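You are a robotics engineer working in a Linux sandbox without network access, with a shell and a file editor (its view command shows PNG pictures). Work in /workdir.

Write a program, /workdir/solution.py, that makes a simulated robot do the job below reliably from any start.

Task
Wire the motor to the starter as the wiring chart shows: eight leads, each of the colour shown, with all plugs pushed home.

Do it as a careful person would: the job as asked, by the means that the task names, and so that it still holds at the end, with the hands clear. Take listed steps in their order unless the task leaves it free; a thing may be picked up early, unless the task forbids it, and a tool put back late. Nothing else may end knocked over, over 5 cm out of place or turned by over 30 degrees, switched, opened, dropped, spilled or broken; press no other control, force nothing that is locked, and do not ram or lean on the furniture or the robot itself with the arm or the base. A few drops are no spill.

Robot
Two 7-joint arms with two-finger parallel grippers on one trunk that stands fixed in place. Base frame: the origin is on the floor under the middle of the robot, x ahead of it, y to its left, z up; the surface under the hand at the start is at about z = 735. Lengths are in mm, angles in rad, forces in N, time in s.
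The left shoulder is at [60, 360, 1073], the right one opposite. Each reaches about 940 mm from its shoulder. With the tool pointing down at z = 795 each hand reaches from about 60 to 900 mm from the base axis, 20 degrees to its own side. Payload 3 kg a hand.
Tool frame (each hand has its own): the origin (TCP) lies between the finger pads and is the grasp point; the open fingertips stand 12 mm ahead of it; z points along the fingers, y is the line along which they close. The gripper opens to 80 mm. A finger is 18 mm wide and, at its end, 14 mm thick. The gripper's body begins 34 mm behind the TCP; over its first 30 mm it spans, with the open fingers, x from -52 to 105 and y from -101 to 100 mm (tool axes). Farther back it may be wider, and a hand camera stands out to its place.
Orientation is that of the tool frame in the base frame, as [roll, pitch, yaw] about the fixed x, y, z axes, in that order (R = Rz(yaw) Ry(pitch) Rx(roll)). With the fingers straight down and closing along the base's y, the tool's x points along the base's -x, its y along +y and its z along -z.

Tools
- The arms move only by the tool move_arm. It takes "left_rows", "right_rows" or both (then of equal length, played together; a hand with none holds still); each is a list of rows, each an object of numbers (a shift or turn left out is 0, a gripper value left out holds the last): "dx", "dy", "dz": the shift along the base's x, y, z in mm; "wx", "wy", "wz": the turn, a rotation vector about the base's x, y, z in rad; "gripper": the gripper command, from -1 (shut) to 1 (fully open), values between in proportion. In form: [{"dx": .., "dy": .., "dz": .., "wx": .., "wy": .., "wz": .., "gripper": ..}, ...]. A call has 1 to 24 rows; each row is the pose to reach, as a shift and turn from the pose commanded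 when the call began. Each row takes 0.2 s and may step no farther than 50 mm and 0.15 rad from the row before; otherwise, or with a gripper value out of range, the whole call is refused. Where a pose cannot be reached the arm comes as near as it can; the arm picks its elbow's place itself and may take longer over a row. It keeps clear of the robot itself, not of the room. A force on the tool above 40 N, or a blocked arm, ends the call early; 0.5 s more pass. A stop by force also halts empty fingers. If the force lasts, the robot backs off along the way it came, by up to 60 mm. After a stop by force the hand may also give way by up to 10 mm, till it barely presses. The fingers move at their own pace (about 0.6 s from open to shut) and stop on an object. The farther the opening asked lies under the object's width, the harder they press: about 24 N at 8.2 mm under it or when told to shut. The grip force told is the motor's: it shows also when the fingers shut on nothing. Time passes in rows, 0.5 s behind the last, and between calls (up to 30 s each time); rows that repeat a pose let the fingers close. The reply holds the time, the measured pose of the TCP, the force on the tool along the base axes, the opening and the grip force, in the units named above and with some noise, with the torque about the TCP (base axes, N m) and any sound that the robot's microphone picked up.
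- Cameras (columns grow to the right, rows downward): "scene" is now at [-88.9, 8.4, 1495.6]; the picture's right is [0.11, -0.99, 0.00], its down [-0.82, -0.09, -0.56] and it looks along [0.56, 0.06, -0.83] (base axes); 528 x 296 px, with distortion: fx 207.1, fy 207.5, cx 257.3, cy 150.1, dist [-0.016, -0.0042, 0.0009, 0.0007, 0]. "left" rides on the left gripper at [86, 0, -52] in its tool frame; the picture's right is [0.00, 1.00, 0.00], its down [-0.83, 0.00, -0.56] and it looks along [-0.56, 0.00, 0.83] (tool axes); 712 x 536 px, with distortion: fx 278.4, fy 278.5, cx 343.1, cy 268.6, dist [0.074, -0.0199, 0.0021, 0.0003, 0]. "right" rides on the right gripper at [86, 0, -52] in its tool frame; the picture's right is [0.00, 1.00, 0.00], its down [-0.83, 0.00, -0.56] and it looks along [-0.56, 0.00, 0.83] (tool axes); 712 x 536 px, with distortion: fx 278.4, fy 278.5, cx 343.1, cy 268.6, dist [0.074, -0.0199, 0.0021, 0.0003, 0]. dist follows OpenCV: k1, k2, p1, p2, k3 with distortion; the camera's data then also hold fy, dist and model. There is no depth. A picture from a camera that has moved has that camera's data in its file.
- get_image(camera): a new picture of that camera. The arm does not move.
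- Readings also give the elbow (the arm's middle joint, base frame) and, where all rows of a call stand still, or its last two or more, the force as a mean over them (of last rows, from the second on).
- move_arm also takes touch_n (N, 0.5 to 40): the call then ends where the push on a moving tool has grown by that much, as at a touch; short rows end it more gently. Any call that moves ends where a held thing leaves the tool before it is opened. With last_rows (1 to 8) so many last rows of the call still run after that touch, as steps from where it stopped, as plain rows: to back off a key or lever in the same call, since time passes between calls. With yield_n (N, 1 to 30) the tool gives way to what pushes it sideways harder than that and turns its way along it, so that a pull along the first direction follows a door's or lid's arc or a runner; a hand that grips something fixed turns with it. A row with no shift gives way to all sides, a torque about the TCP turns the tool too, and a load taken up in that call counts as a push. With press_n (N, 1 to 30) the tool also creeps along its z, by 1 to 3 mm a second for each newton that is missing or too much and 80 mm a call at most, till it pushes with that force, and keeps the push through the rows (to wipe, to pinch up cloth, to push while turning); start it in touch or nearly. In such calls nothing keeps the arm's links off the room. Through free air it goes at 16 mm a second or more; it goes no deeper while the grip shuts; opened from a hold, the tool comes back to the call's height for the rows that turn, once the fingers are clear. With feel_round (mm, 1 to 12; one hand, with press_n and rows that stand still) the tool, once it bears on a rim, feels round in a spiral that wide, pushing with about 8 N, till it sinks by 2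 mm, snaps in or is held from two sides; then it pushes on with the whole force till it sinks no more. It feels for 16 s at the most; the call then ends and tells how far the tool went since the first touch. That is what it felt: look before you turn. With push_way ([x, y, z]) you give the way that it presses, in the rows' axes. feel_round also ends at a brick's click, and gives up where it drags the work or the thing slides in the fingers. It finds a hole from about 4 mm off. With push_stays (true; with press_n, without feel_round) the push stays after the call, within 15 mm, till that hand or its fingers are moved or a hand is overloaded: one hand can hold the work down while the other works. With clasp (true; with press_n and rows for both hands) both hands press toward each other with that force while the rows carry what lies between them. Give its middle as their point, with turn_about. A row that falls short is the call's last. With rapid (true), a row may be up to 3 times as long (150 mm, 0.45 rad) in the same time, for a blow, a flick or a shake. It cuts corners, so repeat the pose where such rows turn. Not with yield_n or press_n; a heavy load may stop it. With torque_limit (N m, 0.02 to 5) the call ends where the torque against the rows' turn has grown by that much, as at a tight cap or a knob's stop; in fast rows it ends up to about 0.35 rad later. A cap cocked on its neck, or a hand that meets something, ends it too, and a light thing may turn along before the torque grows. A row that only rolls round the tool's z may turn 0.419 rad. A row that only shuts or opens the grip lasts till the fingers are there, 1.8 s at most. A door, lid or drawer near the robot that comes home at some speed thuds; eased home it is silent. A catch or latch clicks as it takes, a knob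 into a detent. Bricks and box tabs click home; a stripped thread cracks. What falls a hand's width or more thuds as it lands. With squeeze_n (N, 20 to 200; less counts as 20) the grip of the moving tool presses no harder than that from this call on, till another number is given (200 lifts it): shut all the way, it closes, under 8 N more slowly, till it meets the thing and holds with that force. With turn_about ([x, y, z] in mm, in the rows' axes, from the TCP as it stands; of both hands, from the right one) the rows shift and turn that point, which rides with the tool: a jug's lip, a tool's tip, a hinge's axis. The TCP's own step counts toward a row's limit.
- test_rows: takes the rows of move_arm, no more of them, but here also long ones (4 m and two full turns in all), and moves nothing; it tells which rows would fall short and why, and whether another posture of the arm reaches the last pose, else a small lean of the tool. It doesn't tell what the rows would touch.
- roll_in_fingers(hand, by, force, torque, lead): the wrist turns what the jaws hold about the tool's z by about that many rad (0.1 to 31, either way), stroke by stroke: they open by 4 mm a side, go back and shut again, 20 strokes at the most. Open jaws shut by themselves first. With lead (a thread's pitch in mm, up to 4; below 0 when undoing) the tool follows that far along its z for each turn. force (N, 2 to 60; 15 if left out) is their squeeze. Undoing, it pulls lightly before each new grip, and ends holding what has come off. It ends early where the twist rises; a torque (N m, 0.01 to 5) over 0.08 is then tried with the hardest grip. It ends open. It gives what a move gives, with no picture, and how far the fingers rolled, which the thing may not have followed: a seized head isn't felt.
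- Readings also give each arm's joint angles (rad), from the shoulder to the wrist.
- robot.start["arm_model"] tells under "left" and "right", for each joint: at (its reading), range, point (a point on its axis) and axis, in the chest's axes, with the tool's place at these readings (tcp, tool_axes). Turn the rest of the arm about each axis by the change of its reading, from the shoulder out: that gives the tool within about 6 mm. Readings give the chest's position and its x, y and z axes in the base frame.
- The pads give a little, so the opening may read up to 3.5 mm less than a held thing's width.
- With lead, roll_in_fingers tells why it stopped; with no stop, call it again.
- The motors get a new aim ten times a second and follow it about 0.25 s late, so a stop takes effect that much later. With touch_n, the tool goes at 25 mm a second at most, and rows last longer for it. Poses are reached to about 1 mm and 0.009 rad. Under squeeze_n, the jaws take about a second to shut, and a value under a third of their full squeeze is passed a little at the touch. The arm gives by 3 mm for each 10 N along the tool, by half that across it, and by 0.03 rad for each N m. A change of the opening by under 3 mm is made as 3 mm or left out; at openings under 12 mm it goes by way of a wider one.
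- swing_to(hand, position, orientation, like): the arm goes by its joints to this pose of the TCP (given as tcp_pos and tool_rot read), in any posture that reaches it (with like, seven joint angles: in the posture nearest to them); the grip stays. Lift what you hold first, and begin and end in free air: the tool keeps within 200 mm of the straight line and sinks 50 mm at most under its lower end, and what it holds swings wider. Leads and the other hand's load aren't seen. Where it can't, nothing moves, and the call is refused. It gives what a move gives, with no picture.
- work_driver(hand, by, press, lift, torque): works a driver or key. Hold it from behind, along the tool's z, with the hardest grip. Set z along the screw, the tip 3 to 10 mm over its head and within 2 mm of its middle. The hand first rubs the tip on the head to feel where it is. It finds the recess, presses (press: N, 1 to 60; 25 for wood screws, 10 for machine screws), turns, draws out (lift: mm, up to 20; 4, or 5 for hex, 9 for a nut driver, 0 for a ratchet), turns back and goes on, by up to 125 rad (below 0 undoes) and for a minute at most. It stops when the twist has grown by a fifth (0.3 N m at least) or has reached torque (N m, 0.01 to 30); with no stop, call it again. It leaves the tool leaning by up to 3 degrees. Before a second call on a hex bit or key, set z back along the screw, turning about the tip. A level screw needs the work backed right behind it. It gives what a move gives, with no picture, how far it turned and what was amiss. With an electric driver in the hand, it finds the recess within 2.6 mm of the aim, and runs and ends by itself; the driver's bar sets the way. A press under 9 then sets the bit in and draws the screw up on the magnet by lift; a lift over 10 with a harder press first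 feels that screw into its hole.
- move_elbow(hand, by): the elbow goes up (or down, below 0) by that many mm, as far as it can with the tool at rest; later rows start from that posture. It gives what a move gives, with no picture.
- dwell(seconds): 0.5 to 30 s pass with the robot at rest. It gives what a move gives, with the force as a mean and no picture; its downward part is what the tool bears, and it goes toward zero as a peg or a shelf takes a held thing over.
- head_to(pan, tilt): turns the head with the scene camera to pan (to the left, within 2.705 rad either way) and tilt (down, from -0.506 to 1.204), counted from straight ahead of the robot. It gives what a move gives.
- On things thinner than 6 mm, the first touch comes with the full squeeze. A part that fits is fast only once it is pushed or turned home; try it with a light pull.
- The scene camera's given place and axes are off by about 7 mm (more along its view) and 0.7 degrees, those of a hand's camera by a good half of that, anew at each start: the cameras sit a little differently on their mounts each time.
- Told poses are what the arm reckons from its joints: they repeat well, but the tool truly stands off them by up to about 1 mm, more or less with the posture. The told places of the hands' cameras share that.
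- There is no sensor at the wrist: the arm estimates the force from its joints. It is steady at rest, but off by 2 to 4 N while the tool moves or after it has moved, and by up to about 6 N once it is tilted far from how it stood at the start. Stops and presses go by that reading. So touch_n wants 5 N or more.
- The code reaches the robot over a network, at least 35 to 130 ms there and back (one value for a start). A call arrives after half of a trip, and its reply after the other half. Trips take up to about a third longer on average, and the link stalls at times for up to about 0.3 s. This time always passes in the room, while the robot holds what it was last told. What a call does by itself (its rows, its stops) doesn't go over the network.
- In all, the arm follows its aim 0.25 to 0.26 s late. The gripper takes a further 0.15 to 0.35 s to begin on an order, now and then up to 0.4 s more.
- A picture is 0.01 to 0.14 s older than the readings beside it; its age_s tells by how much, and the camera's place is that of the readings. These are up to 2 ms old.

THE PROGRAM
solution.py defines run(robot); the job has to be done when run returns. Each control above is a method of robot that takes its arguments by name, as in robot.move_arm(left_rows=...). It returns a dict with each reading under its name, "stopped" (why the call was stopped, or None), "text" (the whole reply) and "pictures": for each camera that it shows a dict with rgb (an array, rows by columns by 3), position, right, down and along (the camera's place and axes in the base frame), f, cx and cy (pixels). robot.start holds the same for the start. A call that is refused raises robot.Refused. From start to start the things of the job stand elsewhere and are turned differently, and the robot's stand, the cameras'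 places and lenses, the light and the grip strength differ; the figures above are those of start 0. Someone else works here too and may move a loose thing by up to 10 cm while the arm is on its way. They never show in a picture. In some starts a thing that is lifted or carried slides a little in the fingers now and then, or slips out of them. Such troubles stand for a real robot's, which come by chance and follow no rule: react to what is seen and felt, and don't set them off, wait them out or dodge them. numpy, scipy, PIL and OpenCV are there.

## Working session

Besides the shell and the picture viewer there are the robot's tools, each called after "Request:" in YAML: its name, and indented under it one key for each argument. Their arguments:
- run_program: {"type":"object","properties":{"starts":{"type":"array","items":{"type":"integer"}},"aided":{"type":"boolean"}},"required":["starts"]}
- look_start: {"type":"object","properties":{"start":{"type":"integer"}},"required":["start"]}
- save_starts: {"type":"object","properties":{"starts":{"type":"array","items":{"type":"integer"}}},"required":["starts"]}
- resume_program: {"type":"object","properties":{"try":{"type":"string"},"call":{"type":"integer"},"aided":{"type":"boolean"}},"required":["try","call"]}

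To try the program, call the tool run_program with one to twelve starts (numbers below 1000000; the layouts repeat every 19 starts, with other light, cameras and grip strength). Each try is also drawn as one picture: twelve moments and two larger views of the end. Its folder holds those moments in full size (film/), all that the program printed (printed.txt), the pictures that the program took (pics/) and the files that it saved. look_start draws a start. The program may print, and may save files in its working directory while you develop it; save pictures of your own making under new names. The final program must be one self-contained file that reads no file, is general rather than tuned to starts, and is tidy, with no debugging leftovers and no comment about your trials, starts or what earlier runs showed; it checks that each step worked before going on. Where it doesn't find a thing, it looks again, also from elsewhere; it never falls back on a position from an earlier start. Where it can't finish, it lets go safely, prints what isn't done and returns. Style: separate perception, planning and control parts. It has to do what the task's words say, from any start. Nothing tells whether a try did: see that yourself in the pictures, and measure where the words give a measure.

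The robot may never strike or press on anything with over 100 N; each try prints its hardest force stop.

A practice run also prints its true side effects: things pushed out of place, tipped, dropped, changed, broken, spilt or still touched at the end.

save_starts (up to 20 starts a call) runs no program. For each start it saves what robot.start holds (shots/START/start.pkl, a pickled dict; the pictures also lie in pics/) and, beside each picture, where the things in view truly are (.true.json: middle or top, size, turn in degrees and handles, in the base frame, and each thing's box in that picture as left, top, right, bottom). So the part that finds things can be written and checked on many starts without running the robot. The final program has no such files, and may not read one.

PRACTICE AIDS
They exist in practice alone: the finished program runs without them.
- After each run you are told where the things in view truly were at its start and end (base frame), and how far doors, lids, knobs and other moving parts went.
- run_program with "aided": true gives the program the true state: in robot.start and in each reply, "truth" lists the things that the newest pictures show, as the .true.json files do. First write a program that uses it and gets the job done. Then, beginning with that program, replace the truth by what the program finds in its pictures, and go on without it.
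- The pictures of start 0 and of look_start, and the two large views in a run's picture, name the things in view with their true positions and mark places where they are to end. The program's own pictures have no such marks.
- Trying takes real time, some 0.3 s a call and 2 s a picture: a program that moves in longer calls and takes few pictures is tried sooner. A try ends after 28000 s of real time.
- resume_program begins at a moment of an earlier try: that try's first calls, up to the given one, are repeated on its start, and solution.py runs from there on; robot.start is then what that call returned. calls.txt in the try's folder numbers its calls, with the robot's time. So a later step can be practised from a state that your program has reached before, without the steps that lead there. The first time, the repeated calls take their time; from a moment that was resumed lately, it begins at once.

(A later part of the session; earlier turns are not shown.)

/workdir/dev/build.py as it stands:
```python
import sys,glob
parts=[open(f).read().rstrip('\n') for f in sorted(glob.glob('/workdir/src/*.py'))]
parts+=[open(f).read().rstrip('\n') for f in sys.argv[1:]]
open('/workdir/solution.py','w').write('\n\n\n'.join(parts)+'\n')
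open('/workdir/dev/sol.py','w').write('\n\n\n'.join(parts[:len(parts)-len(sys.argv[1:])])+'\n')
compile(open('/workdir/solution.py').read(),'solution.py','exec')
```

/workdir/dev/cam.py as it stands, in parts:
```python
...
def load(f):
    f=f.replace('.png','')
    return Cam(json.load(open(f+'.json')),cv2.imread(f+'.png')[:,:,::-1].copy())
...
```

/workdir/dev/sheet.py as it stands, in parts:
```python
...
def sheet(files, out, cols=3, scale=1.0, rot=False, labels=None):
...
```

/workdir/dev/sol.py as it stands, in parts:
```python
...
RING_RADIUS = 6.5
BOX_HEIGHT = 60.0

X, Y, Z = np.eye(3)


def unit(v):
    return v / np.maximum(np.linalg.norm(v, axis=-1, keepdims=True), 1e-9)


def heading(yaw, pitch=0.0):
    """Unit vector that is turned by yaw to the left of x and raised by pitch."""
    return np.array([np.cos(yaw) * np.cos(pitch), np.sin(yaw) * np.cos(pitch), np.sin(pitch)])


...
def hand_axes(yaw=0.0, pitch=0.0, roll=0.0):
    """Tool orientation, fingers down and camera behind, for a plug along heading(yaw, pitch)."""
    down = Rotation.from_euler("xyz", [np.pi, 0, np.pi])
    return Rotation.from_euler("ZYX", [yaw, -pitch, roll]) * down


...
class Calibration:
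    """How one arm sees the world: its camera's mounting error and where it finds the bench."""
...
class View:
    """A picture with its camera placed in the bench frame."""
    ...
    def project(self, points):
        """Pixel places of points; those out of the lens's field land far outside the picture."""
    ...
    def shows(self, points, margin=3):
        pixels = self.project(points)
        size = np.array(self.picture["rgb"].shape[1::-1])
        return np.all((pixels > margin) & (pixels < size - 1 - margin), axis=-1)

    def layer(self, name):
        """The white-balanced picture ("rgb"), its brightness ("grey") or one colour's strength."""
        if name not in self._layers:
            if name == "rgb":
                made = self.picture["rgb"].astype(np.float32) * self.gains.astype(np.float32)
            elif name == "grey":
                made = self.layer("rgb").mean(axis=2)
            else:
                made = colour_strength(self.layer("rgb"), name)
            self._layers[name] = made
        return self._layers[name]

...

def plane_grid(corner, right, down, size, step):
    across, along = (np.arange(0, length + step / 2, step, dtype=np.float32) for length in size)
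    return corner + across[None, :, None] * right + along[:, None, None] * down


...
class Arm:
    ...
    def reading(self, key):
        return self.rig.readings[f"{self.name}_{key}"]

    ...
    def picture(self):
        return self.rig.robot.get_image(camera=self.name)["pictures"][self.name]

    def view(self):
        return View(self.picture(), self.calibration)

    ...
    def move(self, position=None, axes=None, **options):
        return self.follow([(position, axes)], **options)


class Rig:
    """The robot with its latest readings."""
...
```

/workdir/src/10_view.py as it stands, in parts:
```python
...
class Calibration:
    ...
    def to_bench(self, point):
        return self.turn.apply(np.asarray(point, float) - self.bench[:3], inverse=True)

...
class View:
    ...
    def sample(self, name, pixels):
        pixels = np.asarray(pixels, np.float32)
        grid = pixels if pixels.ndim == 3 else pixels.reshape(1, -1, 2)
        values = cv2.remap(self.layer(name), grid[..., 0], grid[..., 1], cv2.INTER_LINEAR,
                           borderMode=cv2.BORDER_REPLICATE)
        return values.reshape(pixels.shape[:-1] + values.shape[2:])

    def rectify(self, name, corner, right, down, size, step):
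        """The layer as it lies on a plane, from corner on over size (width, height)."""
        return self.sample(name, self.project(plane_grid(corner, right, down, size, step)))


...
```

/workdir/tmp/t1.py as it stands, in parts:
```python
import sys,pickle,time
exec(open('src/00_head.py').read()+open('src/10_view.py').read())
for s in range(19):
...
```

View /workdir/tmp/s0.png

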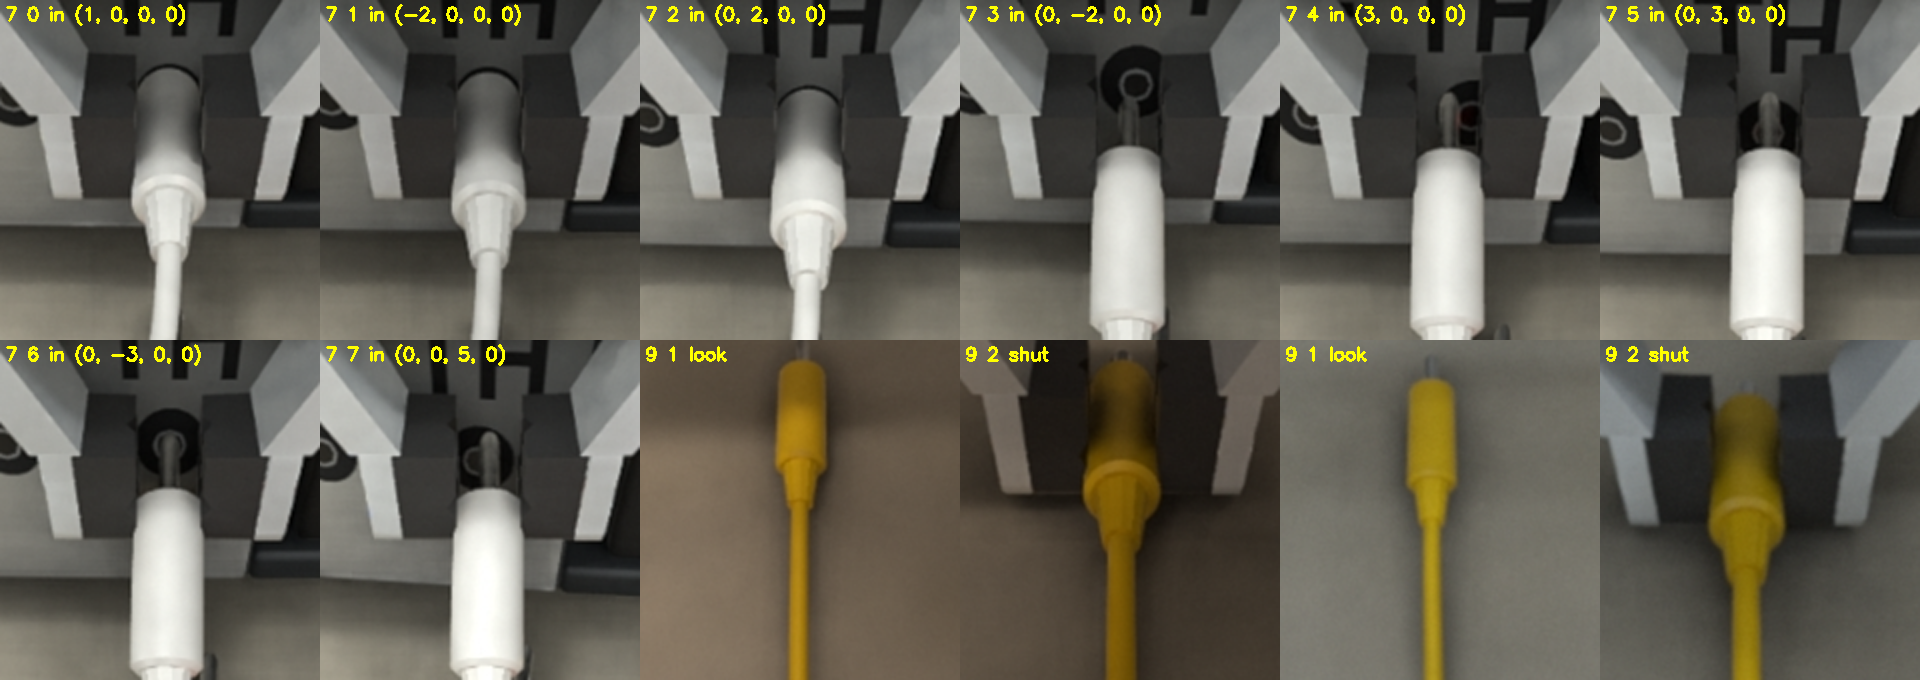

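```bash
cd /workdir && python3 - <<'E'
import re
s=open('src/00_head.py').read()
s=s.replace('''BOX_HEIGHT = 60.0
''','''BOX_HEIGHT = 60.0

COLOURS = ("red", "yellow", "blue", "green", "white")
PLUG_RADIUS = 6.0
BODY_FRONT, BODY_REAR, BOOT_END, PIN_TIP = 13.0, -13.0, -25.0, 27.0     # along a plug, from its middle
CABLE_LENGTH = 370.0
''')
open('src/00_head.py','w').write(s)
s=open('src/10_view.py').read()
s=s.replace('''def plane_grid(corner''','''def colour_strength(rgb, colour):
    """About 1 where a pixel has the leads' colour and 0 on grey; for white, a log of the brightness."""
    red, green, blue = np.moveaxis(rgb, -1, 0)
    if colour == "white":
        return 3.0 * np.log(rgb.min(axis=-1) + 15)
    excess = {"red": 1.6 * (red - 1.25 * green), "yellow": 2.0 * (np.minimum(red, green) - blue),
              "blue": 2.0 * (blue - np.maximum(red, green)), "green": 2.4 * (green - np.maximum(red, blue))}
    return np.maximum(excess[colour], 0) / (rgb.max(axis=-1) + 20)


def plane_grid(corner''')
s=s.replace('''    def layer(self, name):''','''    def shows_past_fingers(self, points):
        """Whether points lie in that part of the picture which the fingers never cover."""
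        return self.shows(points) & (self.project(points)[..., 1] < self.centre[1] + 0.28 * self.focal[1])

    def layer(self, name):''')
open('src/10_view.py','w').write(s)
E
cat > src/20_leads.py <<'E'
# ----------------------------------------------------------------------------- perception: leads

@dataclass(eq=False)
class Plug:
    colour: str
    middle: np.ndarray
    yaw: float
    pitch: float = 0.0
    score: float = 1.0

    def at(self, along):
        return self.middle + along * heading(self.yaw, self.pitch)


@dataclass(eq=False)
class Lead:
    """A cable's course on the table with its loose plugs; covered is the length under other leads."""
    colour: str
    plugs: list
    course: np.ndarray
    covered: float


class TableMap:
    """The strength of each lead colour over a part of the table, as seen from above."""
    STEP = 1.5

    def __init__(self, views, x_range, y_range):
        self.corner = np.array([x_range[1], y_range[1], 5.0])
        self.grid = plane_grid(self.corner, -Y, -X, (y_range[1] - y_range[0], x_range[1] - x_range[0]), self.STEP)
        strengths, distances = zip(*map(self.measure, views))
        nearest = np.argmin(distances, axis=0)
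        self.seen = np.isfinite(np.min(distances, axis=0))
        self.strength = {c: np.choose(nearest, [s[c] for s in strengths]) for c in COLOURS}
        self.anywhere = {c: np.max([s[c] for s in strengths], axis=0) for c in COLOURS}
        self.taken = np.max(list(self.strength.values()), axis=0)

    def measure(self, view):
        """Each colour's strength against its surroundings, and how far from the camera it was seen."""
        seen = view.shows_past_fingers(self.grid) & (self.grid[..., 0] < -6)
        rgb = view.sample("rgb", view.project(self.grid))
        ground = cv2.medianBlur(np.clip(rgb, 0, 255).astype(np.uint8), 35).astype(np.float32)
        strength = {c: np.clip(colour_strength(rgb, c) - colour_strength(ground, c), 0, 1) * seen for c in COLOURS}
        strength["white"] *= np.clip(2 - 4 * np.ptp(rgb, axis=2) / (rgb.max(axis=2) + 20) / 0.7, 0, 1)
        return strength, np.where(seen, np.linalg.norm(self.grid - view.origin, axis=2), np.inf)

    def sample(self, layer, points, outside=0.0):
        cells = ((self.corner[:2] - np.asarray(points)[..., :2]) / self.STEP).astype(np.float32)
        flat = cells.reshape(1, -1, 2)
        return cv2.remap(layer.astype(np.float32, copy=False), flat[..., 1], flat[..., 0], cv2.INTER_LINEAR,
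                         borderValue=outside).reshape(cells.shape[:-1])


def plug_templates(yaw, step):
    """Averaging masks for a plug's body, its tail and the free room beside and ahead of it."""
    offsets = np.arange(-27, 28) * step
    x, y = -offsets[:, None], -offsets[None, :]
    along, across = x * np.cos(yaw) + y * np.sin(yaw), np.abs(y * np.cos(yaw) - x * np.sin(yaw))

    def box(start, end, inner, outer):
        inside = np.minimum(np.minimum(along - start, end - along), outer - across)
        mask = np.clip(inside / step + 0.5, 0, 1) * (across >= inner)
        return (mask / mask.sum()).astype(np.float32)

    body = 0.5 * box(-12, 12, 0, 5) + 0.5 * box(-12, 12, 2.5, 5)
    shape = 0.3 * box(-36, -14, 0, 2) - 0.5 * box(-12, 14, 8, 11) - 0.3 * box(17, 27, 0, 6) \
        - 0.3 * box(-34, -20, 4.5, 8)
    return body, shape


def find_plugs(table, colour, most):
    """The best matches, at most so many, for a loose plug of this colour."""
    strength = table.strength[colour].astype(np.float32)
    yaws = np.radians(np.arange(-180, 180, 7.5))
    scores = []
    for yaw in yaws:
        body, shape = (cv2.filter2D(strength, -1, mask) for mask in plug_templates(yaw, table.STEP))
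        scores.append(np.where(body > 0.4, body + shape, 0))
    best, turn = np.max(scores, axis=0), np.argmax(scores, axis=0)
    plugs = []
    while len(plugs) < most and best.max() > 0.5:
        cell = np.unravel_index(best.argmax(), best.shape)
        plug = Plug(colour, np.append(table.grid[cell][:2], PLUG_RADIUS), yaws[turn[cell]], score=best[cell])
        plugs.append(plug)
        for along in (-22, -11, 0, 11):
            best[np.linalg.norm(table.grid - plug.at(along), axis=2) < 9] = 0
    return plugs


def trace_cable(table, plug):
    """Follows the cable from a plug's boot over its length, by a beam search that shuns sharp bends."""
    step, width = 4.0, 250
    own = np.maximum(table.strength[plug.colour], 0.75 * table.anywhere[plug.colour])
    reward = np.where(table.seen, np.maximum(own, 0.3 * table.taken), 0.3).astype(np.float32)
    bends = np.radians([0, 4, -4, 9, -9, 16, -16, 26, -26])
    yaws, scores = plug.yaw + np.pi + np.radians([-8.0, 0, 8]), np.zeros(3)
    courses = np.tile(plug.at(BOOT_END)[:2], (3, 1, 1))
    for _ in range(int((CABLE_LENGTH - 10) / step)):
        turned = (yaws[:, None] + bends).ravel()
        points = np.repeat(courses[:, -1], len(bends), axis=0) + step * np.stack([np.cos(turned), np.sin(turned)], 1)
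        totals = (scores[:, None] - 3.0 * bends ** 2).ravel() + table.sample(reward, points, outside=0.3)
        order = np.argsort(-totals)
        cells = np.round(np.column_stack([points / 1.5, turned / 0.12])[order]) @ [1e7, 1e3, 1]
        kept = order[np.sort(np.unique(cells, return_index=True)[1])[:width]]
        courses = np.concatenate([courses[kept // len(bends)], points[kept, None]], axis=1)
        yaws, scores = turned[kept], totals[kept]
    return courses[0]


def covered_length(table, colour, course):
    """How much of a cable lies under leads of other colours."""
    parts = np.linspace(0, 1, 4, endpoint=False)[:, None]
    steps = np.diff(course, axis=0)
    points = (course[:-1, None] + parts * steps[:, None]).reshape(-1, 2)
    normals = np.repeat(unit(steps) @ [[0, 1], [-1, 0]], len(parts), axis=0)
    own = np.max([table.sample(table.strength[colour], points + k * normals) for k in (-1.5, 0, 1.5)], axis=0)
    others = np.max([table.sample(table.strength[c], points) for c in COLOURS if c != colour], axis=0)
    return float(np.sum((others > own + 0.2) & (own < 0.4)))


def find_leads(table, loose):
    """The leads on the table; loose tells for each colour how many plugs are in no socket."""
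    leads = []
    for colour, count in loose.items():
        plugs = find_plugs(table, colour, count) if count else []
        courses = {plug: trace_cable(table, plug) for plug in plugs}

        def miss(a, b):
            tail = np.array([b.at(along)[:2] for along in np.arange(-70, 0, 4.0)])
            return np.linalg.norm(tail - courses[a][-1], axis=1).min()

        pairs = sorted(((miss(a, b), miss(b, a), a, b) for a in plugs for b in plugs if a is not b),
                       key=lambda pair: pair[0] + 0.2 * pair[1])
        groups = []
        for gap, _, a, b in pairs:
            if gap < 25 and a in plugs and b in plugs:
                groups.append([a, b])
                plugs = [plug for plug in plugs if plug not in (a, b)]
        for group in groups + [[plug] for plug in plugs]:
            course = courses[group[0]]
            leads.append(Lead(colour, group, course, covered_length(table, colour, course)))
    return leads
E
python3 dev/build.py
cat > dev/viz.py <<'E'
import sys; sys.path.insert(0,'/workdir/dev')
import numpy as np, cv2
import sol
BGR=dict(red=(40,40,230),yellow=(0,220,240),blue=(240,110,40),green=(60,190,40),white=(255,255,255))
def drawmap(T,leads,sc=1.5):
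    im=np.zeros(T.seen.shape+(3,),np.float32)+30*T.seen[...,None]
    for c in sol.COLOURS: im+=T.strength[c][...,None]*np.array(BGR[c],np.float32)
    im=cv2.resize(np.clip(im,0,255).astype(np.uint8),None,fx=sc,fy=sc)
    px=lambda p:(int(((T.corner[1]-p[1])/T.STEP+.5)*sc),int(((T.corner[0]-p[0])/T.STEP+.5)*sc))
    for k,l in enumerate(leads):
        for p in l.course[::2]: cv2.circle(im,px(p),1,(255,0,255),-1)
        for p in l.plugs:
            cv2.arrowedLine(im,px(p.at(-13)),px(p.at(27)),(255,0,255),1,tipLength=0.2)
            cv2.putText(im,'%d:%.1f'%(k,p.score),px(p.at(32)+[0,14,0]),0,0.4,(255,255,0),1)
        cv2.putText(im,'c%d'%l.covered,px(l.course[len(l.course)//2]+[-14,8]),0,0.45,(255,255,0),1)
    return im
E
cat > tmp/t2.py <<'E'
import sys,pickle,time,glob; sys.path.insert(0,'/workdir/dev')
from viz import *; from sheet import sheet
ims=[]
for r in sys.argv[1:]:
    L=pickle.load(open(r+'/log.pkl','rb'))
    views=[sol.View(p,sol.Calibration(*L[a])) for a in('left','right') for p,t in L[a+'_survey']]
    t=time.time(); T=sol.TableMap(views,(-400,0),(-660,660)); t1=time.time()
    leads=sol.find_leads(T,dict(red=4,yellow=4,blue=4,green=2,white=2)); print(r,t1-t,time.time()-t1,[(l.colour[0],len(l.plugs)) for l in leads])
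    ims.append(drawmap(T,leads,2))
sheet(ims,'/workdir/tmp/s0.png',1,1)
E
python3 tmp/t2.py runs/010_start0 runs/010_start12
```

```text
runs/010_start0 2.261073350906372 45.26963686943054 [('r', 2), ('r', 2), ('y', 2), ('y', 1), ('y', 1), ('b', 2), ('b', 2), ('g', 2), ('w', 2)]
runs/010_start12 2.1206469535827637 49.07401657104492 [('r', 2), ('r', 2), ('y', 2), ('y', 1), ('y', 1), ('b', 2), ('b', 2), ('g', 2), ('w', 2)]
```

View /workdir/tmp/s0.png

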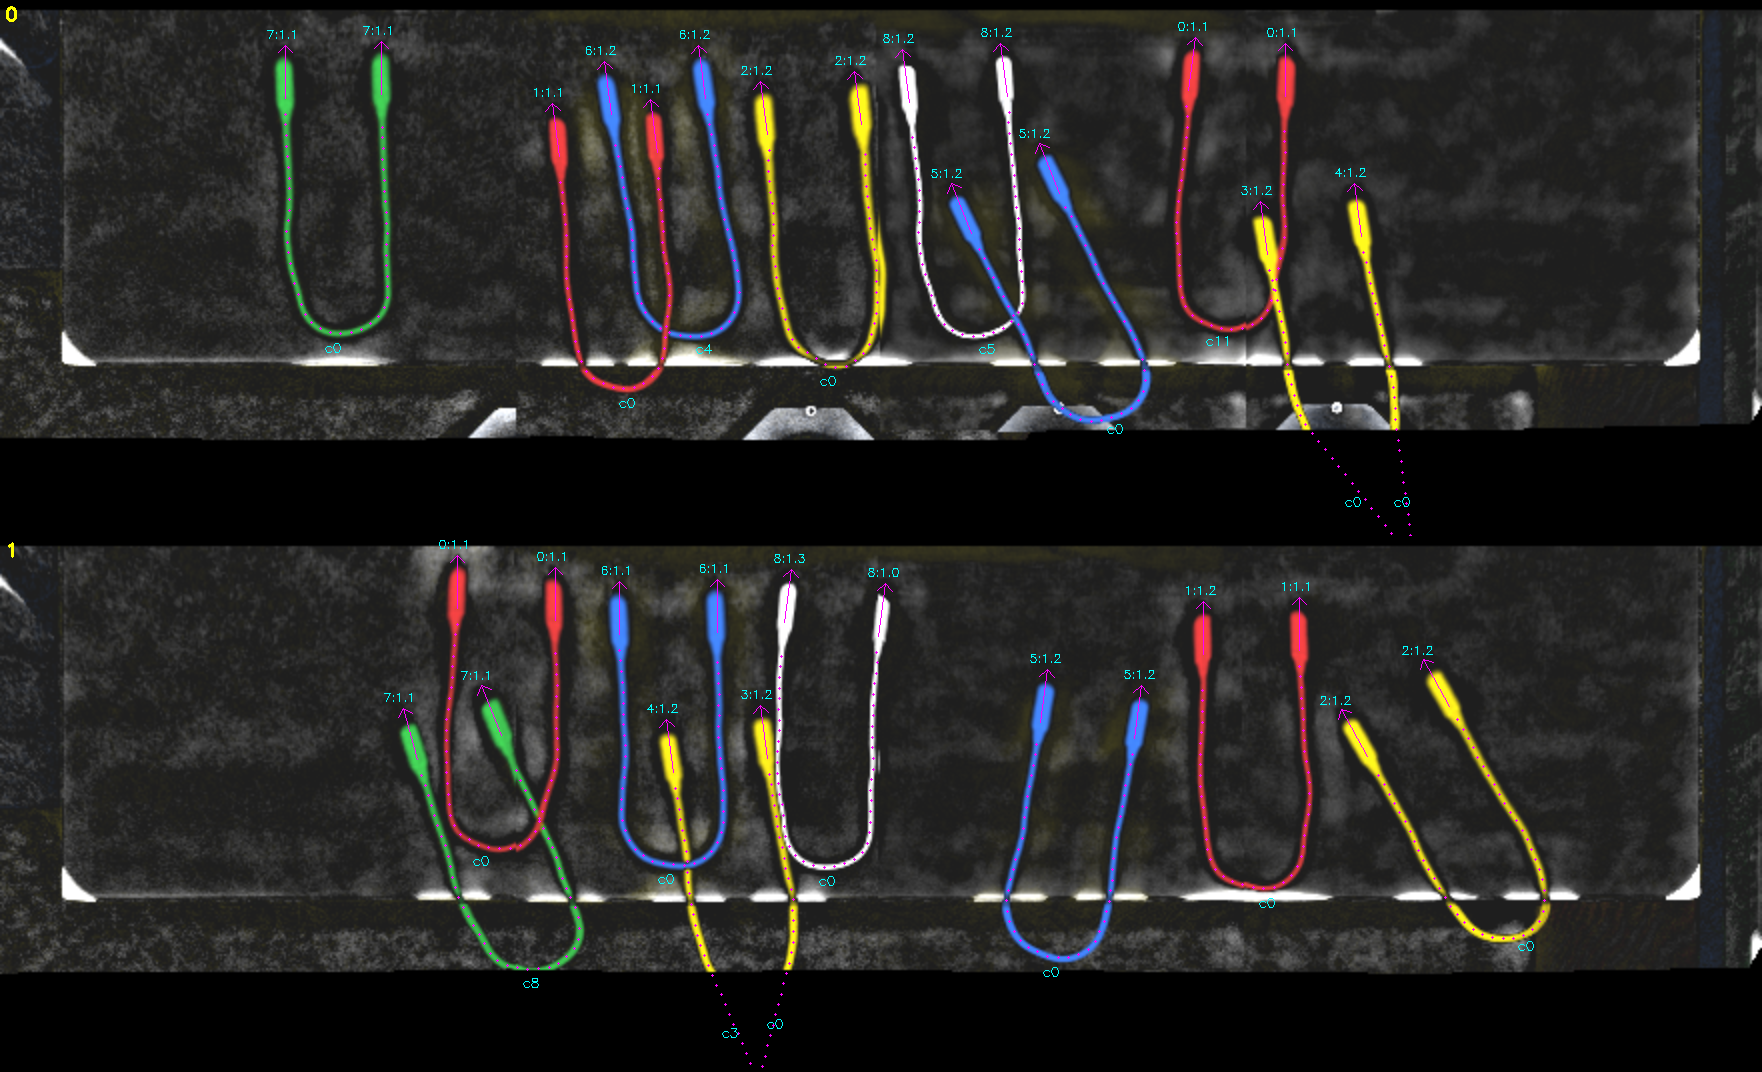

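```bash
cd /workdir && python3 -m cProfile -s tottime tmp/t2.py runs/010_start0 2>&1 | head -22; nproc; python3 -c "import cv2;print(cv2.getNumThreads())"; uptime
```

```text
runs/010_start0 1.692568302154541 42.01495289802551 [('r', 2), ('r', 2), ('y', 2), ('y', 1), ('y', 1), ('b', 2), ('b', 2), ('g', 2), ('w', 2)]
         702650 function calls (686442 primitive calls) in 44.748 seconds

   Ordered by: internal time

   ncalls  tottime  percall  cumtime  percall filename:lineno(function)
      480   35.595    0.074   35.595    0.074 {filter2D}
     1788    2.906    0.002    2.906    0.002 {method 'reduce' of 'numpy.ufunc' objects}
       21    2.051    0.098    2.051    0.098 {method 'argmax' of 'numpy.ndarray' objects}
        5    0.568    0.114   40.925    8.185 sol.py:304(find_plugs)
       16    0.462    0.029    1.057    0.066 sol.py:323(trace_cable)
       12    0.435    0.036    0.466    0.039 sol.py:85(project)
      157    0.329    0.002    0.790    0.005 _linalg.py:2623(norm)
     2880    0.252    0.000    0.252    0.000 {method 'argsort' of 'numpy.ndarray' objects}
       40    0.156    0.004    0.677    0.017 sol.py:131(colour_strength)
        6    0.144    0.024    2.240    0.373 fromnumeric.py:41(_wrapit)
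    88/85    0.084    0.001    0.091    0.001 {built-in method _imp.create_dynamic}
      488    0.079    0.000    0.079    0.000 {built-in method marshal.loads}
     1440    0.069    0.000    0.266    0.000 _arraysetops_impl.py:348(_unique1d)
     1440    0.068    0.000    0.109    0.000 sol.py:293(box)
     1507    0.064    0.000    0.064    0.000 {remap}
        4    0.064    0.016    0.064    0.016 {medianBlur}
2
2
 14:07:04 up 42 min,  0 users,  load average: 0.83, 0.42, 0.21
```

```bash
cd /workdir && python3 - <<'E'
s=open('src/20_leads.py').read()
a=s.index('def plug_templates'); b=s.index('def trace_cable')
s=s[:a]+'''def patch(alongs, acrosses):
    """Points (along, across) on both sides of a plug's axis."""
    return np.array([(a, side * c) for a in alongs for c in acrosses for side in (1, -1)], np.float32)


def laid_out(points, middles, yaw):
    """Where points given as (along, across) lie for plugs with these middles."""
    return np.asarray(middles)[..., None, :2] + points @ np.array([heading(yaw)[:2], heading(yaw + np.pi / 2)[:2]])


PLUG_PATTERN = ((1.0, patch(range(-11, 12, 4), (1.5, 4))),       # the body
                (0.3, patch((-16, -21, -27, -34), (0.7,))),      # boot and cable
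                (-0.5, patch(range(-10, 14, 6), (9.5,))),        # free room beside the body,
                (-0.3, patch((19, 24), (1.5, 4.5))),             # ahead of it
                (-0.3, patch((-22, -28, -34), (6,))))            # and beside the boot


def find_plugs(table, colour, most):
    """The best matches, at most so many, for a loose plug of this colour."""
    strength = table.strength[colour]
    bulk = cv2.blur(strength, (7, 7)).ravel()
    likely = np.flatnonzero(bulk > 0.45)
    places = table.grid.reshape(-1, 3)[likely[np.argsort(-bulk[likely])[:2000]]]
    if not len(places):
        return []
    yaws = np.radians(np.arange(-180, 180, 7.5))
    scores = np.array([sum(weight * table.sample(strength, laid_out(points, places, yaw)).mean(axis=1)
                           for weight, points in PLUG_PATTERN) for yaw in yaws])
    best, turn = scores.max(axis=0), scores.argmax(axis=0)
    plugs = []
    while len(plugs) < most and best.max() > 0.6:
        k = best.argmax()
        plugs.append(Plug(colour, np.append(places[k, :2], PLUG_RADIUS), yaws[turn[k]], score=best[k]))
        for along in (-22, -11, 0, 11):
            best[np.linalg.norm(places - plugs[-1].at(along), axis=1) < 9] = 0
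    return plugs


PLUG_OUTLINE = np.array(                                          # along, radius, angle from the side
    [(s, PLUG_RADIUS, a) for s in np.linspace(-11, 11, 7) for a in (0, 180)]
    + [(s, r, a) for s, r in ((-19, 3.4), (-21.5, 3.1), (-24, 2.85)) for a in (0, 180)]
    + [(BODY_FRONT, PLUG_RADIUS, a) for a in range(30, 151, 15)]
    + [(BODY_REAR, PLUG_RADIUS, a) for a in (-20, -32, -44, -136, -148, -160)])


def outline_contrast(view, colour, poses, margin):
    """How well the outlines of plugs at poses (x, y, z, yaw, pitch), seen from behind, lie on edges."""
    axes = heading(poses[:, 3], poses[:, 4]).T
    sides = unit(np.cross(axes, view.origin - poses[:, :3]))
    along, radius, angle = PLUG_OUTLINE.T[:, :, None]
    outward = np.cos(np.radians(angle)) * sides[:, None] + np.sin(np.radians(angle)) * np.cross(sides, axes)[:, None]
    middles = poses[:, None, :3] + along * axes[:, None]
    inner, outer = (view.sample(colour, view.project(middles + (radius + k) * outward)) for k in (-margin, margin))
    return np.tanh((inner - outer) / 0.6).mean(axis=1)


def fit_plug(views, guess, spread):
    """Refines a plug's pose on its outline; spread (x, y, z, yaw, pitch) tells how far it may be off."""
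    generator = np.random.default_rng(0)
    prior = np.append(guess.middle, [guess.yaw, guess.pitch])
    elite = prior + spread * generator.standard_normal((400, 5))
    for margin in (2.0, 1.6, 1.2, 0.9, 0.7, 0.6, 0.6, 0.6, 0.6):
        deviations = elite - elite.mean(axis=0)
        poses = elite.mean(axis=0) + 1.3 * generator.standard_normal((500, len(elite))) @ deviations / len(elite) ** 0.5
        contrast = np.mean([outline_contrast(view, guess.colour, poses, margin) for view in views], axis=0)
        elite = poses[np.argsort(0.01 * np.sum(((poses - prior) / spread) ** 2, axis=1) - contrast)[:40]]
    pose = elite.mean(axis=0)
    return Plug(guess.colour, pose[:3], pose[3], pose[4], score=contrast.max())


'''+s[b:]
s=s.replace('''        strength = {c: np.clip(colour_strength(rgb, c) - colour_strength(ground, c), 0, 1) * seen for c in COLOURS}
''','''        ground = cv2.dilate(ground, np.ones((15, 15)))
        strength = {c: np.clip(colour_strength(rgb, c) - colour_strength(ground, c), 0, 1) * seen for c in COLOURS}
''')
s=s.replace('''        flat = cells.reshape(1, -1, 2)
        return cv2.remap(layer.astype(np.float32, copy=False), flat[..., 1], flat[..., 0], cv2.INTER_LINEAR,
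                         borderValue=outside).reshape(cells.shape[:-1])''','''        return interpolate(layer, cells[..., ::-1], borderValue=outside)''')
s=s.replace("(self.corner[:2] - np.asarray(points)[..., :2]) / self.STEP).astype(np.float32)","self.corner[:2] - np.asarray(points)[..., :2]) / self.STEP")
s=s.replace("np.ptp(rgb, axis=2) / (rgb.max(axis=2) + 20) / 0.7","(brightest(rgb) - dimmest(rgb)) / (brightest(rgb) + 20) / 0.7")
open('src/20_leads.py','w').write(s)
s=open('src/10_view.py').read()
a=s.index('        pixels = np.asarray(pixels, np.float32)'); b=s.index('    def rectify')
s=s[:a]+'''        return interpolate(self.layer(name), pixels, borderMode=cv2.BORDER_REPLICATE)

'''+s[b:]
s=s.replace('''def colour_strength''','''def interpolate(image, pixels, **border):
    """The image's values at pixel places (column, row) of any shape."""
    grid = np.asarray(pixels, np.float32).reshape(-1, pixels.shape[-2], 2)
    values = cv2.remap(image.astype(np.float32, copy=False), grid, None, cv2.INTER_LINEAR, **border)
    return values.reshape(pixels.shape[:-1] + image.shape[2:])


def brightest(rgb):
    return np.maximum(np.maximum(rgb[..., 0], rgb[..., 1]), rgb[..., 2])


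def dimmest(rgb):
    return np.minimum(np.minimum(rgb[..., 0], rgb[..., 1]), rgb[..., 2])


def colour_strength''')
s=s.replace("rgb.min(axis=-1)","dimmest(rgb)").replace("rgb.max(axis=-1)","brightest(rgb)")
a=s.index('    excess = {"red"'); b=s.index('def plane_grid')
s=s[:a]+'''    if colour == "red":
        excess = 1.6 * (red - 1.25 * green)
    elif colour == "yellow":
        excess = 2.0 * (np.minimum(red, green) - blue)
    elif colour == "blue":
        excess = 2.0 * (blue - np.maximum(red, green))
    else:
        excess = 2.4 * (green - np.maximum(red, blue))
    return np.maximum(excess, 0) / (brightest(rgb) + 20)


'''+s[b:]
open('src/10_view.py','w').write(s)
E
python3 dev/build.py; python3 -m cProfile -s tottime tmp/t2.py runs/010_start0 2>&1 | head -14
cat > tmp/t3.py <<'E'
import sys,pickle,time,glob; sys.path.insert(0,'/workdir/dev')
from viz import *; from sheet import sheet
from scipy.spatial.transform import Rotation as Rot
np.set_printoptions(precision=1,suppress=True,linewidth=200)
ims=[]
def outline(view,p):
    poses=np.r_[p.middle,p.yaw,p.pitch][None]
    axes = sol.heading(poses[:, 3], poses[:, 4]).T
    sides = sol.unit(np.cross(axes, view.origin - poses[:, :3]))
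    along, radius, angle = sol.PLUG_OUTLINE.T[:, :, None]
    outward = np.cos(np.radians(angle)) * sides[:, None] + np.sin(np.radians(angle)) * np.cross(sides, axes)[:, None]
    px=view.project(poses[:, None, :3] + along * axes[:, None]+radius*outward)[0]
    c=px.mean(0).astype(int); im=view.picture['rgb'][c[1]-50:c[1]+50,c[0]-35:c[0]+35,::-1]
    im=cv2.resize(im,None,fx=4,fy=4,interpolation=cv2.INTER_CUBIC)
    for q in np.vstack([px,view.project(p.at(27))]): cv2.circle(im,tuple(((q-c+[35,50]+.5)*4).astype(int)),1,(255,0,255),-1)
    return im[::-1,::-1].copy()
if __name__=='__main__':
  for st in (2,3,7,9):
    L=pickle.load(open(f'runs/009_start{st}/log.pkl','rb')); cal=sol.Calibration()
    for k,(tag,c,p,r,t) in enumerate(L[:10]):
        if tag=='look': continue
        v=sol.View(p,cal); tcp=cal.to_bench(r['right_tcp_pos']); R=Rot.from_euler('xyz',r['right_tool_rot']); f=R.apply([-1,0,0]); yaw=np.arctan2(f[1],f[0])
        g=sol.Plug('yellow',tcp+R.apply([-3,0,7.5]),yaw)
        t0=time.time(); q=sol.fit_plug([v],g,np.array([4,4,4,.05,.1]))
        print(st,tag,R.inv().apply(q.middle-tcp),R.inv().apply(q.at(27)-tcp),'%.1f %.1f s=%.2f t=%.2f'%(np.degrees(q.yaw-yaw),np.degrees(q.pitch),q.score,time.time()-t0))
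        if k<5: ims.append(outline(v,q))
  sheet(ims,'/workdir/tmp/s0.png',6,1)
E
python3 tmp/t3.py
```

```text
runs/010_start0 1.1184921264648438 1.4504377841949463 [('r', 2), ('r', 2), ('y', 2), ('y', 1), ('y', 1), ('b', 2), ('b', 2), ('g', 2), ('w', 2)]
         717819 function calls (701611 primitive calls) in 3.474 seconds

   Ordered by: internal time

   ncalls  tottime  percall  cumtime  percall filename:lineno(function)
       12    0.481    0.040    0.516    0.043 sol.py:85(project)
       16    0.356    0.022    0.852    0.053 sol.py:373(trace_cable)
     2885    0.218    0.000    0.218    0.000 {method 'argsort' of 'numpy.ndarray' objects}
     1200    0.174    0.000    0.197    0.000 sol.py:308(laid_out)
     2703    0.154    0.000    0.398    0.000 sol.py:298(sample)
     2707    0.148    0.000    0.148    0.000 {remap}
     1496    0.099    0.000    0.099    0.000 {method 'reduce' of 'numpy.ufunc' objects}
      157    0.089    0.001    0.119    0.001 _linalg.py:2623(norm)
2 shut [ 2.3  1.3 -2.6] [-24.7   1.6  -3.8] 0.5 2.4 s=0.65 t=0.07
2 carry1 [ 0.4  1.2 -2. ] [-26.5   1.   -3.2] -0.4 2.4 s=0.73 t=0.06
2 carry5 [ 1.3  1.4 -1.7] [-25.7   1.5  -2.9] 0.1 2.4 s=0.65 t=0.07
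2 shut [ 2.   1.3 -1.6] [-25.    1.3  -2.8] 0.0 2.5 s=0.66 t=0.07
2 carry1 [ 0.1  1.1 -1.3] [-26.9   1.   -3. ] -0.2 3.8 s=0.74 t=0.07
2 carry5 [ 0.7  1.3 -1.2] [-26.3   1.4  -3.3] 0.1 4.6 s=0.67 t=0.07
3 shut [-1.1  0.1  2. ] [-28.1  -0.1   0.8] -0.3 2.8 s=0.65 t=0.11
3 carry1 [-1.8 -0.3  2.7] [-28.7  -0.5   1.9] -0.5 1.8 s=0.71 t=0.07
3 carry5 [-1.3 -0.2  2.3] [-28.3  -0.6   1.4] -0.8 2.0 s=0.66 t=0.07
3 shut [-0.6  0.1  1.8] [-27.5  -0.    0.1] -0.2 3.4 s=0.64 t=0.08
3 carry1 [-1.8  0.1  1.9] [-28.8  -0.1   1. ] -0.4 1.9 s=0.72 t=0.09
3 carry5 [-1.5 -0.3  2. ] [-28.5  -0.4   1. ] -0.1 2.2 s=0.66 t=0.09
7 shut [1.4 2.  5.8] [-25.6   2.3   5.2] 0.5 1.4 s=0.78 t=0.09
7 carry1 [0.2 1.9 6. ] [-26.8   2.3   6. ] 0.7 0.3 s=0.78 t=0.06
7 carry5 [1.1 1.8 6.3] [-25.9   2.    5.8] 0.4 1.2 s=0.77 t=0.07
7 shut [1.1 1.5 6.3] [-25.9   1.3   5.7] -0.5 1.5 s=0.77 t=0.08
7 carry1 [-0.6  1.7  7.8] [-27.6   1.7   6.9] 0.0 1.8 s=0.78 t=0.07
7 carry5 [0.4 1.8 6.8] [-26.6   1.9   6.3] 0.1 1.1 s=0.77 t=0.06
9 shut [ 3.5 -4.4 10.1] [-23.5  -4.6  10.2] -0.4 0.1 s=0.62 t=0.09
9 carry1 [ 2.2 -4.2 11.1] [-24.8  -3.9  11.6] 0.6 -0.9 s=0.67 t=0.09
9 carry5 [ 2.1 -4.3 11.4] [-24.9  -4.5  11.8] -0.4 -0.7 s=0.63 t=0.09
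9 shut [ 3.8 -4.5 10.1] [-23.2  -4.4   9.9] 0.3 -0.1 s=0.62 t=0.09
9 carry1 [ 1.7 -4.1 11.6] [-25.3  -4.   11.7] 0.1 -0.2 s=0.66 t=0.06
9 carry5 [ 2.4 -4.3 11.6] [-24.6  -4.2  11.8] 0.1 -0.4 s=0.63 t=0.06
```

View /workdir/tmp/s0.png

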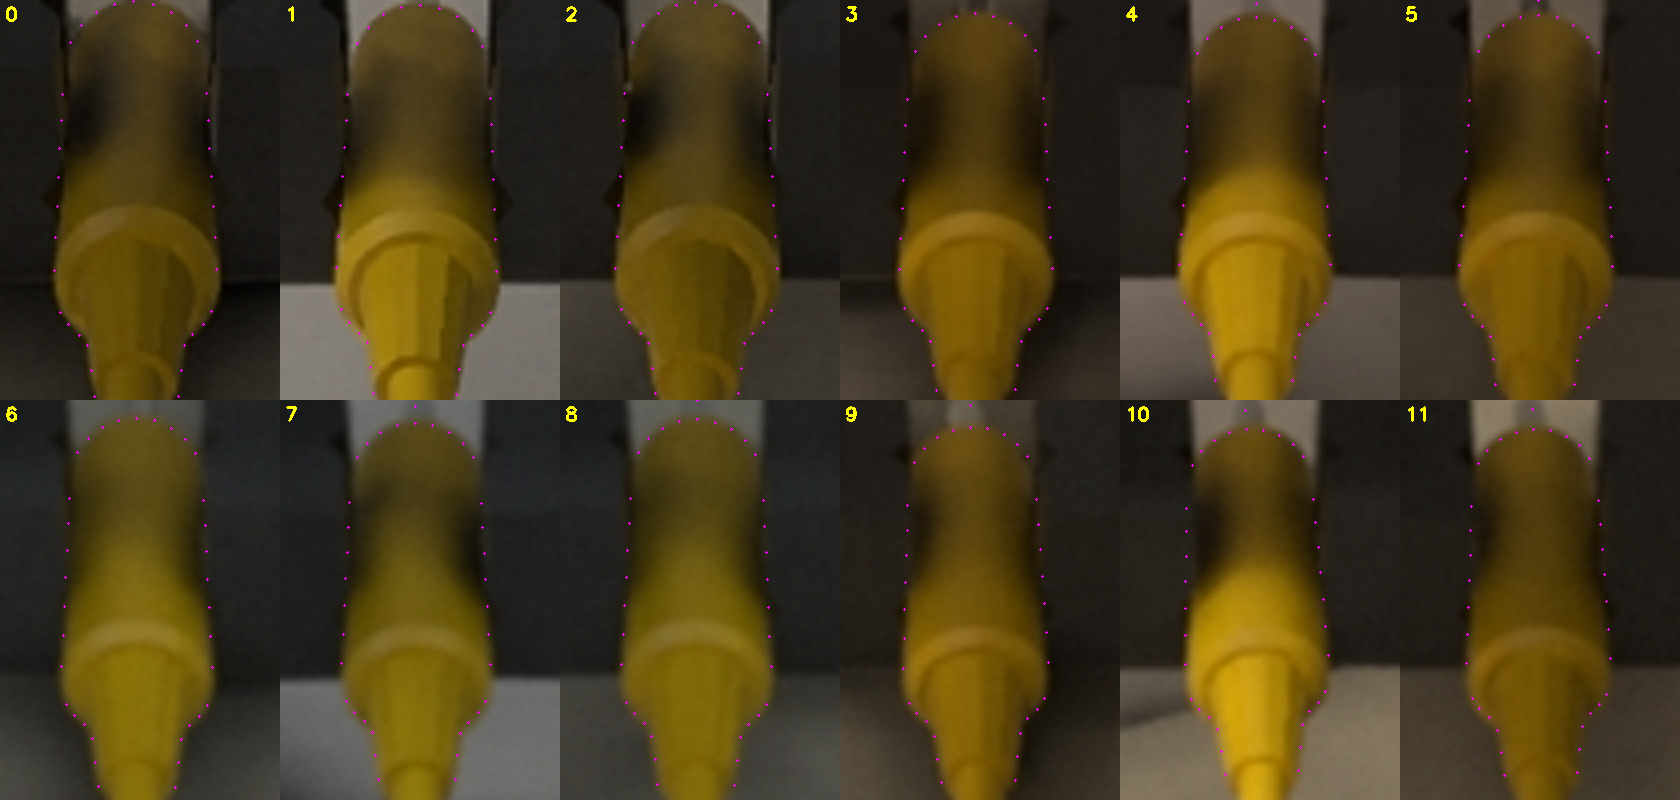

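```bash
cd /workdir && cat > tmp/e.py <<'E'
import pickle,re
def run(robot):
    rig=Rig(robot); out=open('dev.txt','w')
    def P(*a): print(*a,file=out,flush=True)
    for arm in rig.arms: arm.move(arm.calibration.to_bench([380,arm.side*480,1050]),hand_axes(),opening=80)
    for arm in rig.arms:
        for z in (748,1190):
          for x in (230,300,400,550,700):
            line=[]
            for y in ((750,550,360,150,0,-150,-300) if arm.side>0 else (-600,-360,-150,0,150,300)):
                d=np.array([x,y,z])-arm.reading('tcp_pos'); res=[]
                for sg in ((1,-1) if z<800 else (1,)):
                    rows=[dict(dx=d[0],dy=d[1],dz=d[2],wz=sg*np.radians(a)) for a in (range(0,180,22) if z<800 else [0])]
                    t=robot.test_rows(**{arm.name+'_rows':rows})['text']
                    m=re.search(r'rows? (\d+)',t)
                    res.append('ok' if not m else str((int(m[1])-2)*22*sg) if m[1]!='1' else 'X')
                    if m and len(line)%3==0 and x==300: P('   #',y,t[:260])
                line.append('%d:%s'%(y,'/'.join(res)))
            P(arm.name,z,x,' '.join(line))
E
python3 dev/build.py tmp/e.py
```

```text
(no output)
```

Request:
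run_program:
  starts: [12]
  aided: true

```text
start 12: the program ran to its end; ended at 16 s after 197 calls; force stops 0; side effects: none; picture: runs/011_start12/film.png
truly, at the start (base frame, mm): red patch lead middle [561.0, 376.0, 738.0]; red plug middle [678.0, 408.0, 741.0], turned 88.0 degrees; red plug middle [671.0, 335.0, 741.0], turned 91.0 degrees; yellow patch lead middle [487.0, -355.0, 737.0]; yellow plug middle [569.0, -268.0, 741.0], turned 120.0 degrees; yellow plug middle [604.0, -330.0, 741.0], turned 120.0 degrees; blue patch lead middle [547.0, 247.0, 738.0]; blue plug middle [659.0, 287.0, 741.0], turned 92.0 degrees; blue plug middle [662.0, 214.0, 741.0], turned 92.0 degrees; yellow patch lead middle [451.0, 195.0, 735.0]; yellow plug middle [558.0, 248.0, 741.0], turned 99.0 degrees; yellow plug middle [569.0, 178.0, 741.0], turned 99.0 degrees; blue patch lead middle [476.0, -48.0, 737.0]; blue plug middle [594.0, -32.0, 741.0], turned 80.0 degrees; blue plug middle [582.0, -102.0, 741.0], turned 80.0 degrees; red patch lead middle [533.0, -190.0, 738.0]
truly, at the end (base frame, mm): red patch lead middle [561.0, 376.0, 738.0]; red plug middle [678.0, 408.0, 741.0], turned 88.0 degrees; red plug middle [671.0, 335.0, 741.0], turned 91.0 degrees; yellow patch lead middle [487.0, -355.0, 737.0]; yellow plug middle [569.0, -268.0, 741.0], turned 120.0 degrees; yellow plug middle [604.0, -330.0, 741.0], turned 120.0 degrees; blue patch lead middle [547.0, 247.0, 738.0]; blue plug middle [659.0, 287.0, 741.0], turned 92.0 degrees; blue plug middle [662.0, 214.0, 741.0], turned 92.0 degrees; yellow patch lead middle [451.0, 195.0, 735.0]; yellow plug middle [558.0, 248.0, 741.0], turned 99.0 degrees; yellow plug middle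 [569.0, 178.0, 741.0], turned 99.0 degrees; blue patch lead middle [476.0, -48.0, 737.0]; blue plug middle [594.0, -32.0, 741.0], turned 80.0 degrees; blue plug middle [582.0, -102.0, 741.0], turned 80.0 degrees; red patch lead middle [533.0, -190.0, 738.0]
```

```bash
cd /workdir && cat runs/011_start12/dev.txt
```

```text
left 748 230 750:ok/ok 550:ok/-110 360:X/X 150:X/X 0:110/ok -150:88/ok -300:X/X
   # 150 left hand would fall short: row 8, 9 (row 8: joint 7 at its end (1 is at the shoulder); short by 1.0 mm and 0.192 rad; another posture of the arm reaches the last pose)
   # -300 left hand would fall short: row 5, 6, 7, 8, 9 (row 5: joint 7 at its end (1 is at the shoulder); short by 0.0 mm and 0.105 rad; another posture of the arm reaches the last pose)
left 748 300 750:ok/ok 550:ok/ok 360:ok/-154 150:132/ok 0:110/ok -150:88/ok -300:66/ok
left 748 400 750:ok/ok 550:ok/ok 360:ok/ok 150:132/ok 0:110/ok -150:88/ok -300:66/ok
left 748 550 750:ok/ok 550:ok/ok 360:154/ok 150:132/ok 0:110/ok -150:88/ok -300:X/X
left 748 700 750:ok/ok 550:154/ok 360:154/ok 150:132/ok 0:110/ok -150:X/X -300:X/X
left 1190 230 750:ok 550:ok 360:ok 150:ok 0:ok -150:ok -300:X
   # -300 left hand would fall short: row 1 (row 1: the arm would meet the other arm; short by 70.0 mm and 0.0 rad; no clear posture reaches the last pose from here)
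left 1190 300 750:ok 550:ok 360:ok 150:ok 0:ok -150:ok -300:X
left 1190 400 750:ok 550:ok 360:ok 150:ok 0:ok -150:ok -300:X
left 1190 550 750:ok 550:ok 360:ok 150:ok 0:ok -150:ok -300:X
left 1190 700 750:X 550:ok 360:ok 150:ok 0:X -150:X -300:X
right 748 230 -600:ok/ok -360:X/X -150:X/X 0:ok/-110 150:ok/-88 300:X/X
   # 0 right hand would fall short: row 7, 8, 9 (row 7: joint 7 at its end (1 is at the shoulder); short by 0.0 mm and 0.262 rad; another posture of the arm reaches the last pose)
right 748 300 -600:ok/ok -360:154/ok -150:ok/-132 0:ok/-110 150:ok/-88 300:ok/-66
right 748 400 -600:ok/ok -360:ok/ok -150:ok/-132 0:ok/-110 150:ok/-88 300:ok/-66
right 748 550 -600:ok/ok -360:ok/-154 -150:ok/-132 0:ok/-110 150:ok/-88 300:X/X
right 748 700 -600:ok/ok -360:ok/-154 -150:ok/-132 0:ok/-110 150:X/X 300:X/X
right 1190 230 -600:ok -360:ok -150:ok 0:ok 150:ok 300:X
right 1190 300 -600:ok -360:ok -150:ok 0:ok 150:ok 300:X
right 1190 400 -600:ok -360:ok -150:ok 0:ok 150:ok 300:X
right 1190 550 -600:ok -360:ok -150:ok 0:ok 150:ok 300:X
right 1190 700 -600:ok -360:ok -150:ok 0:ok 150:X 300:X
```

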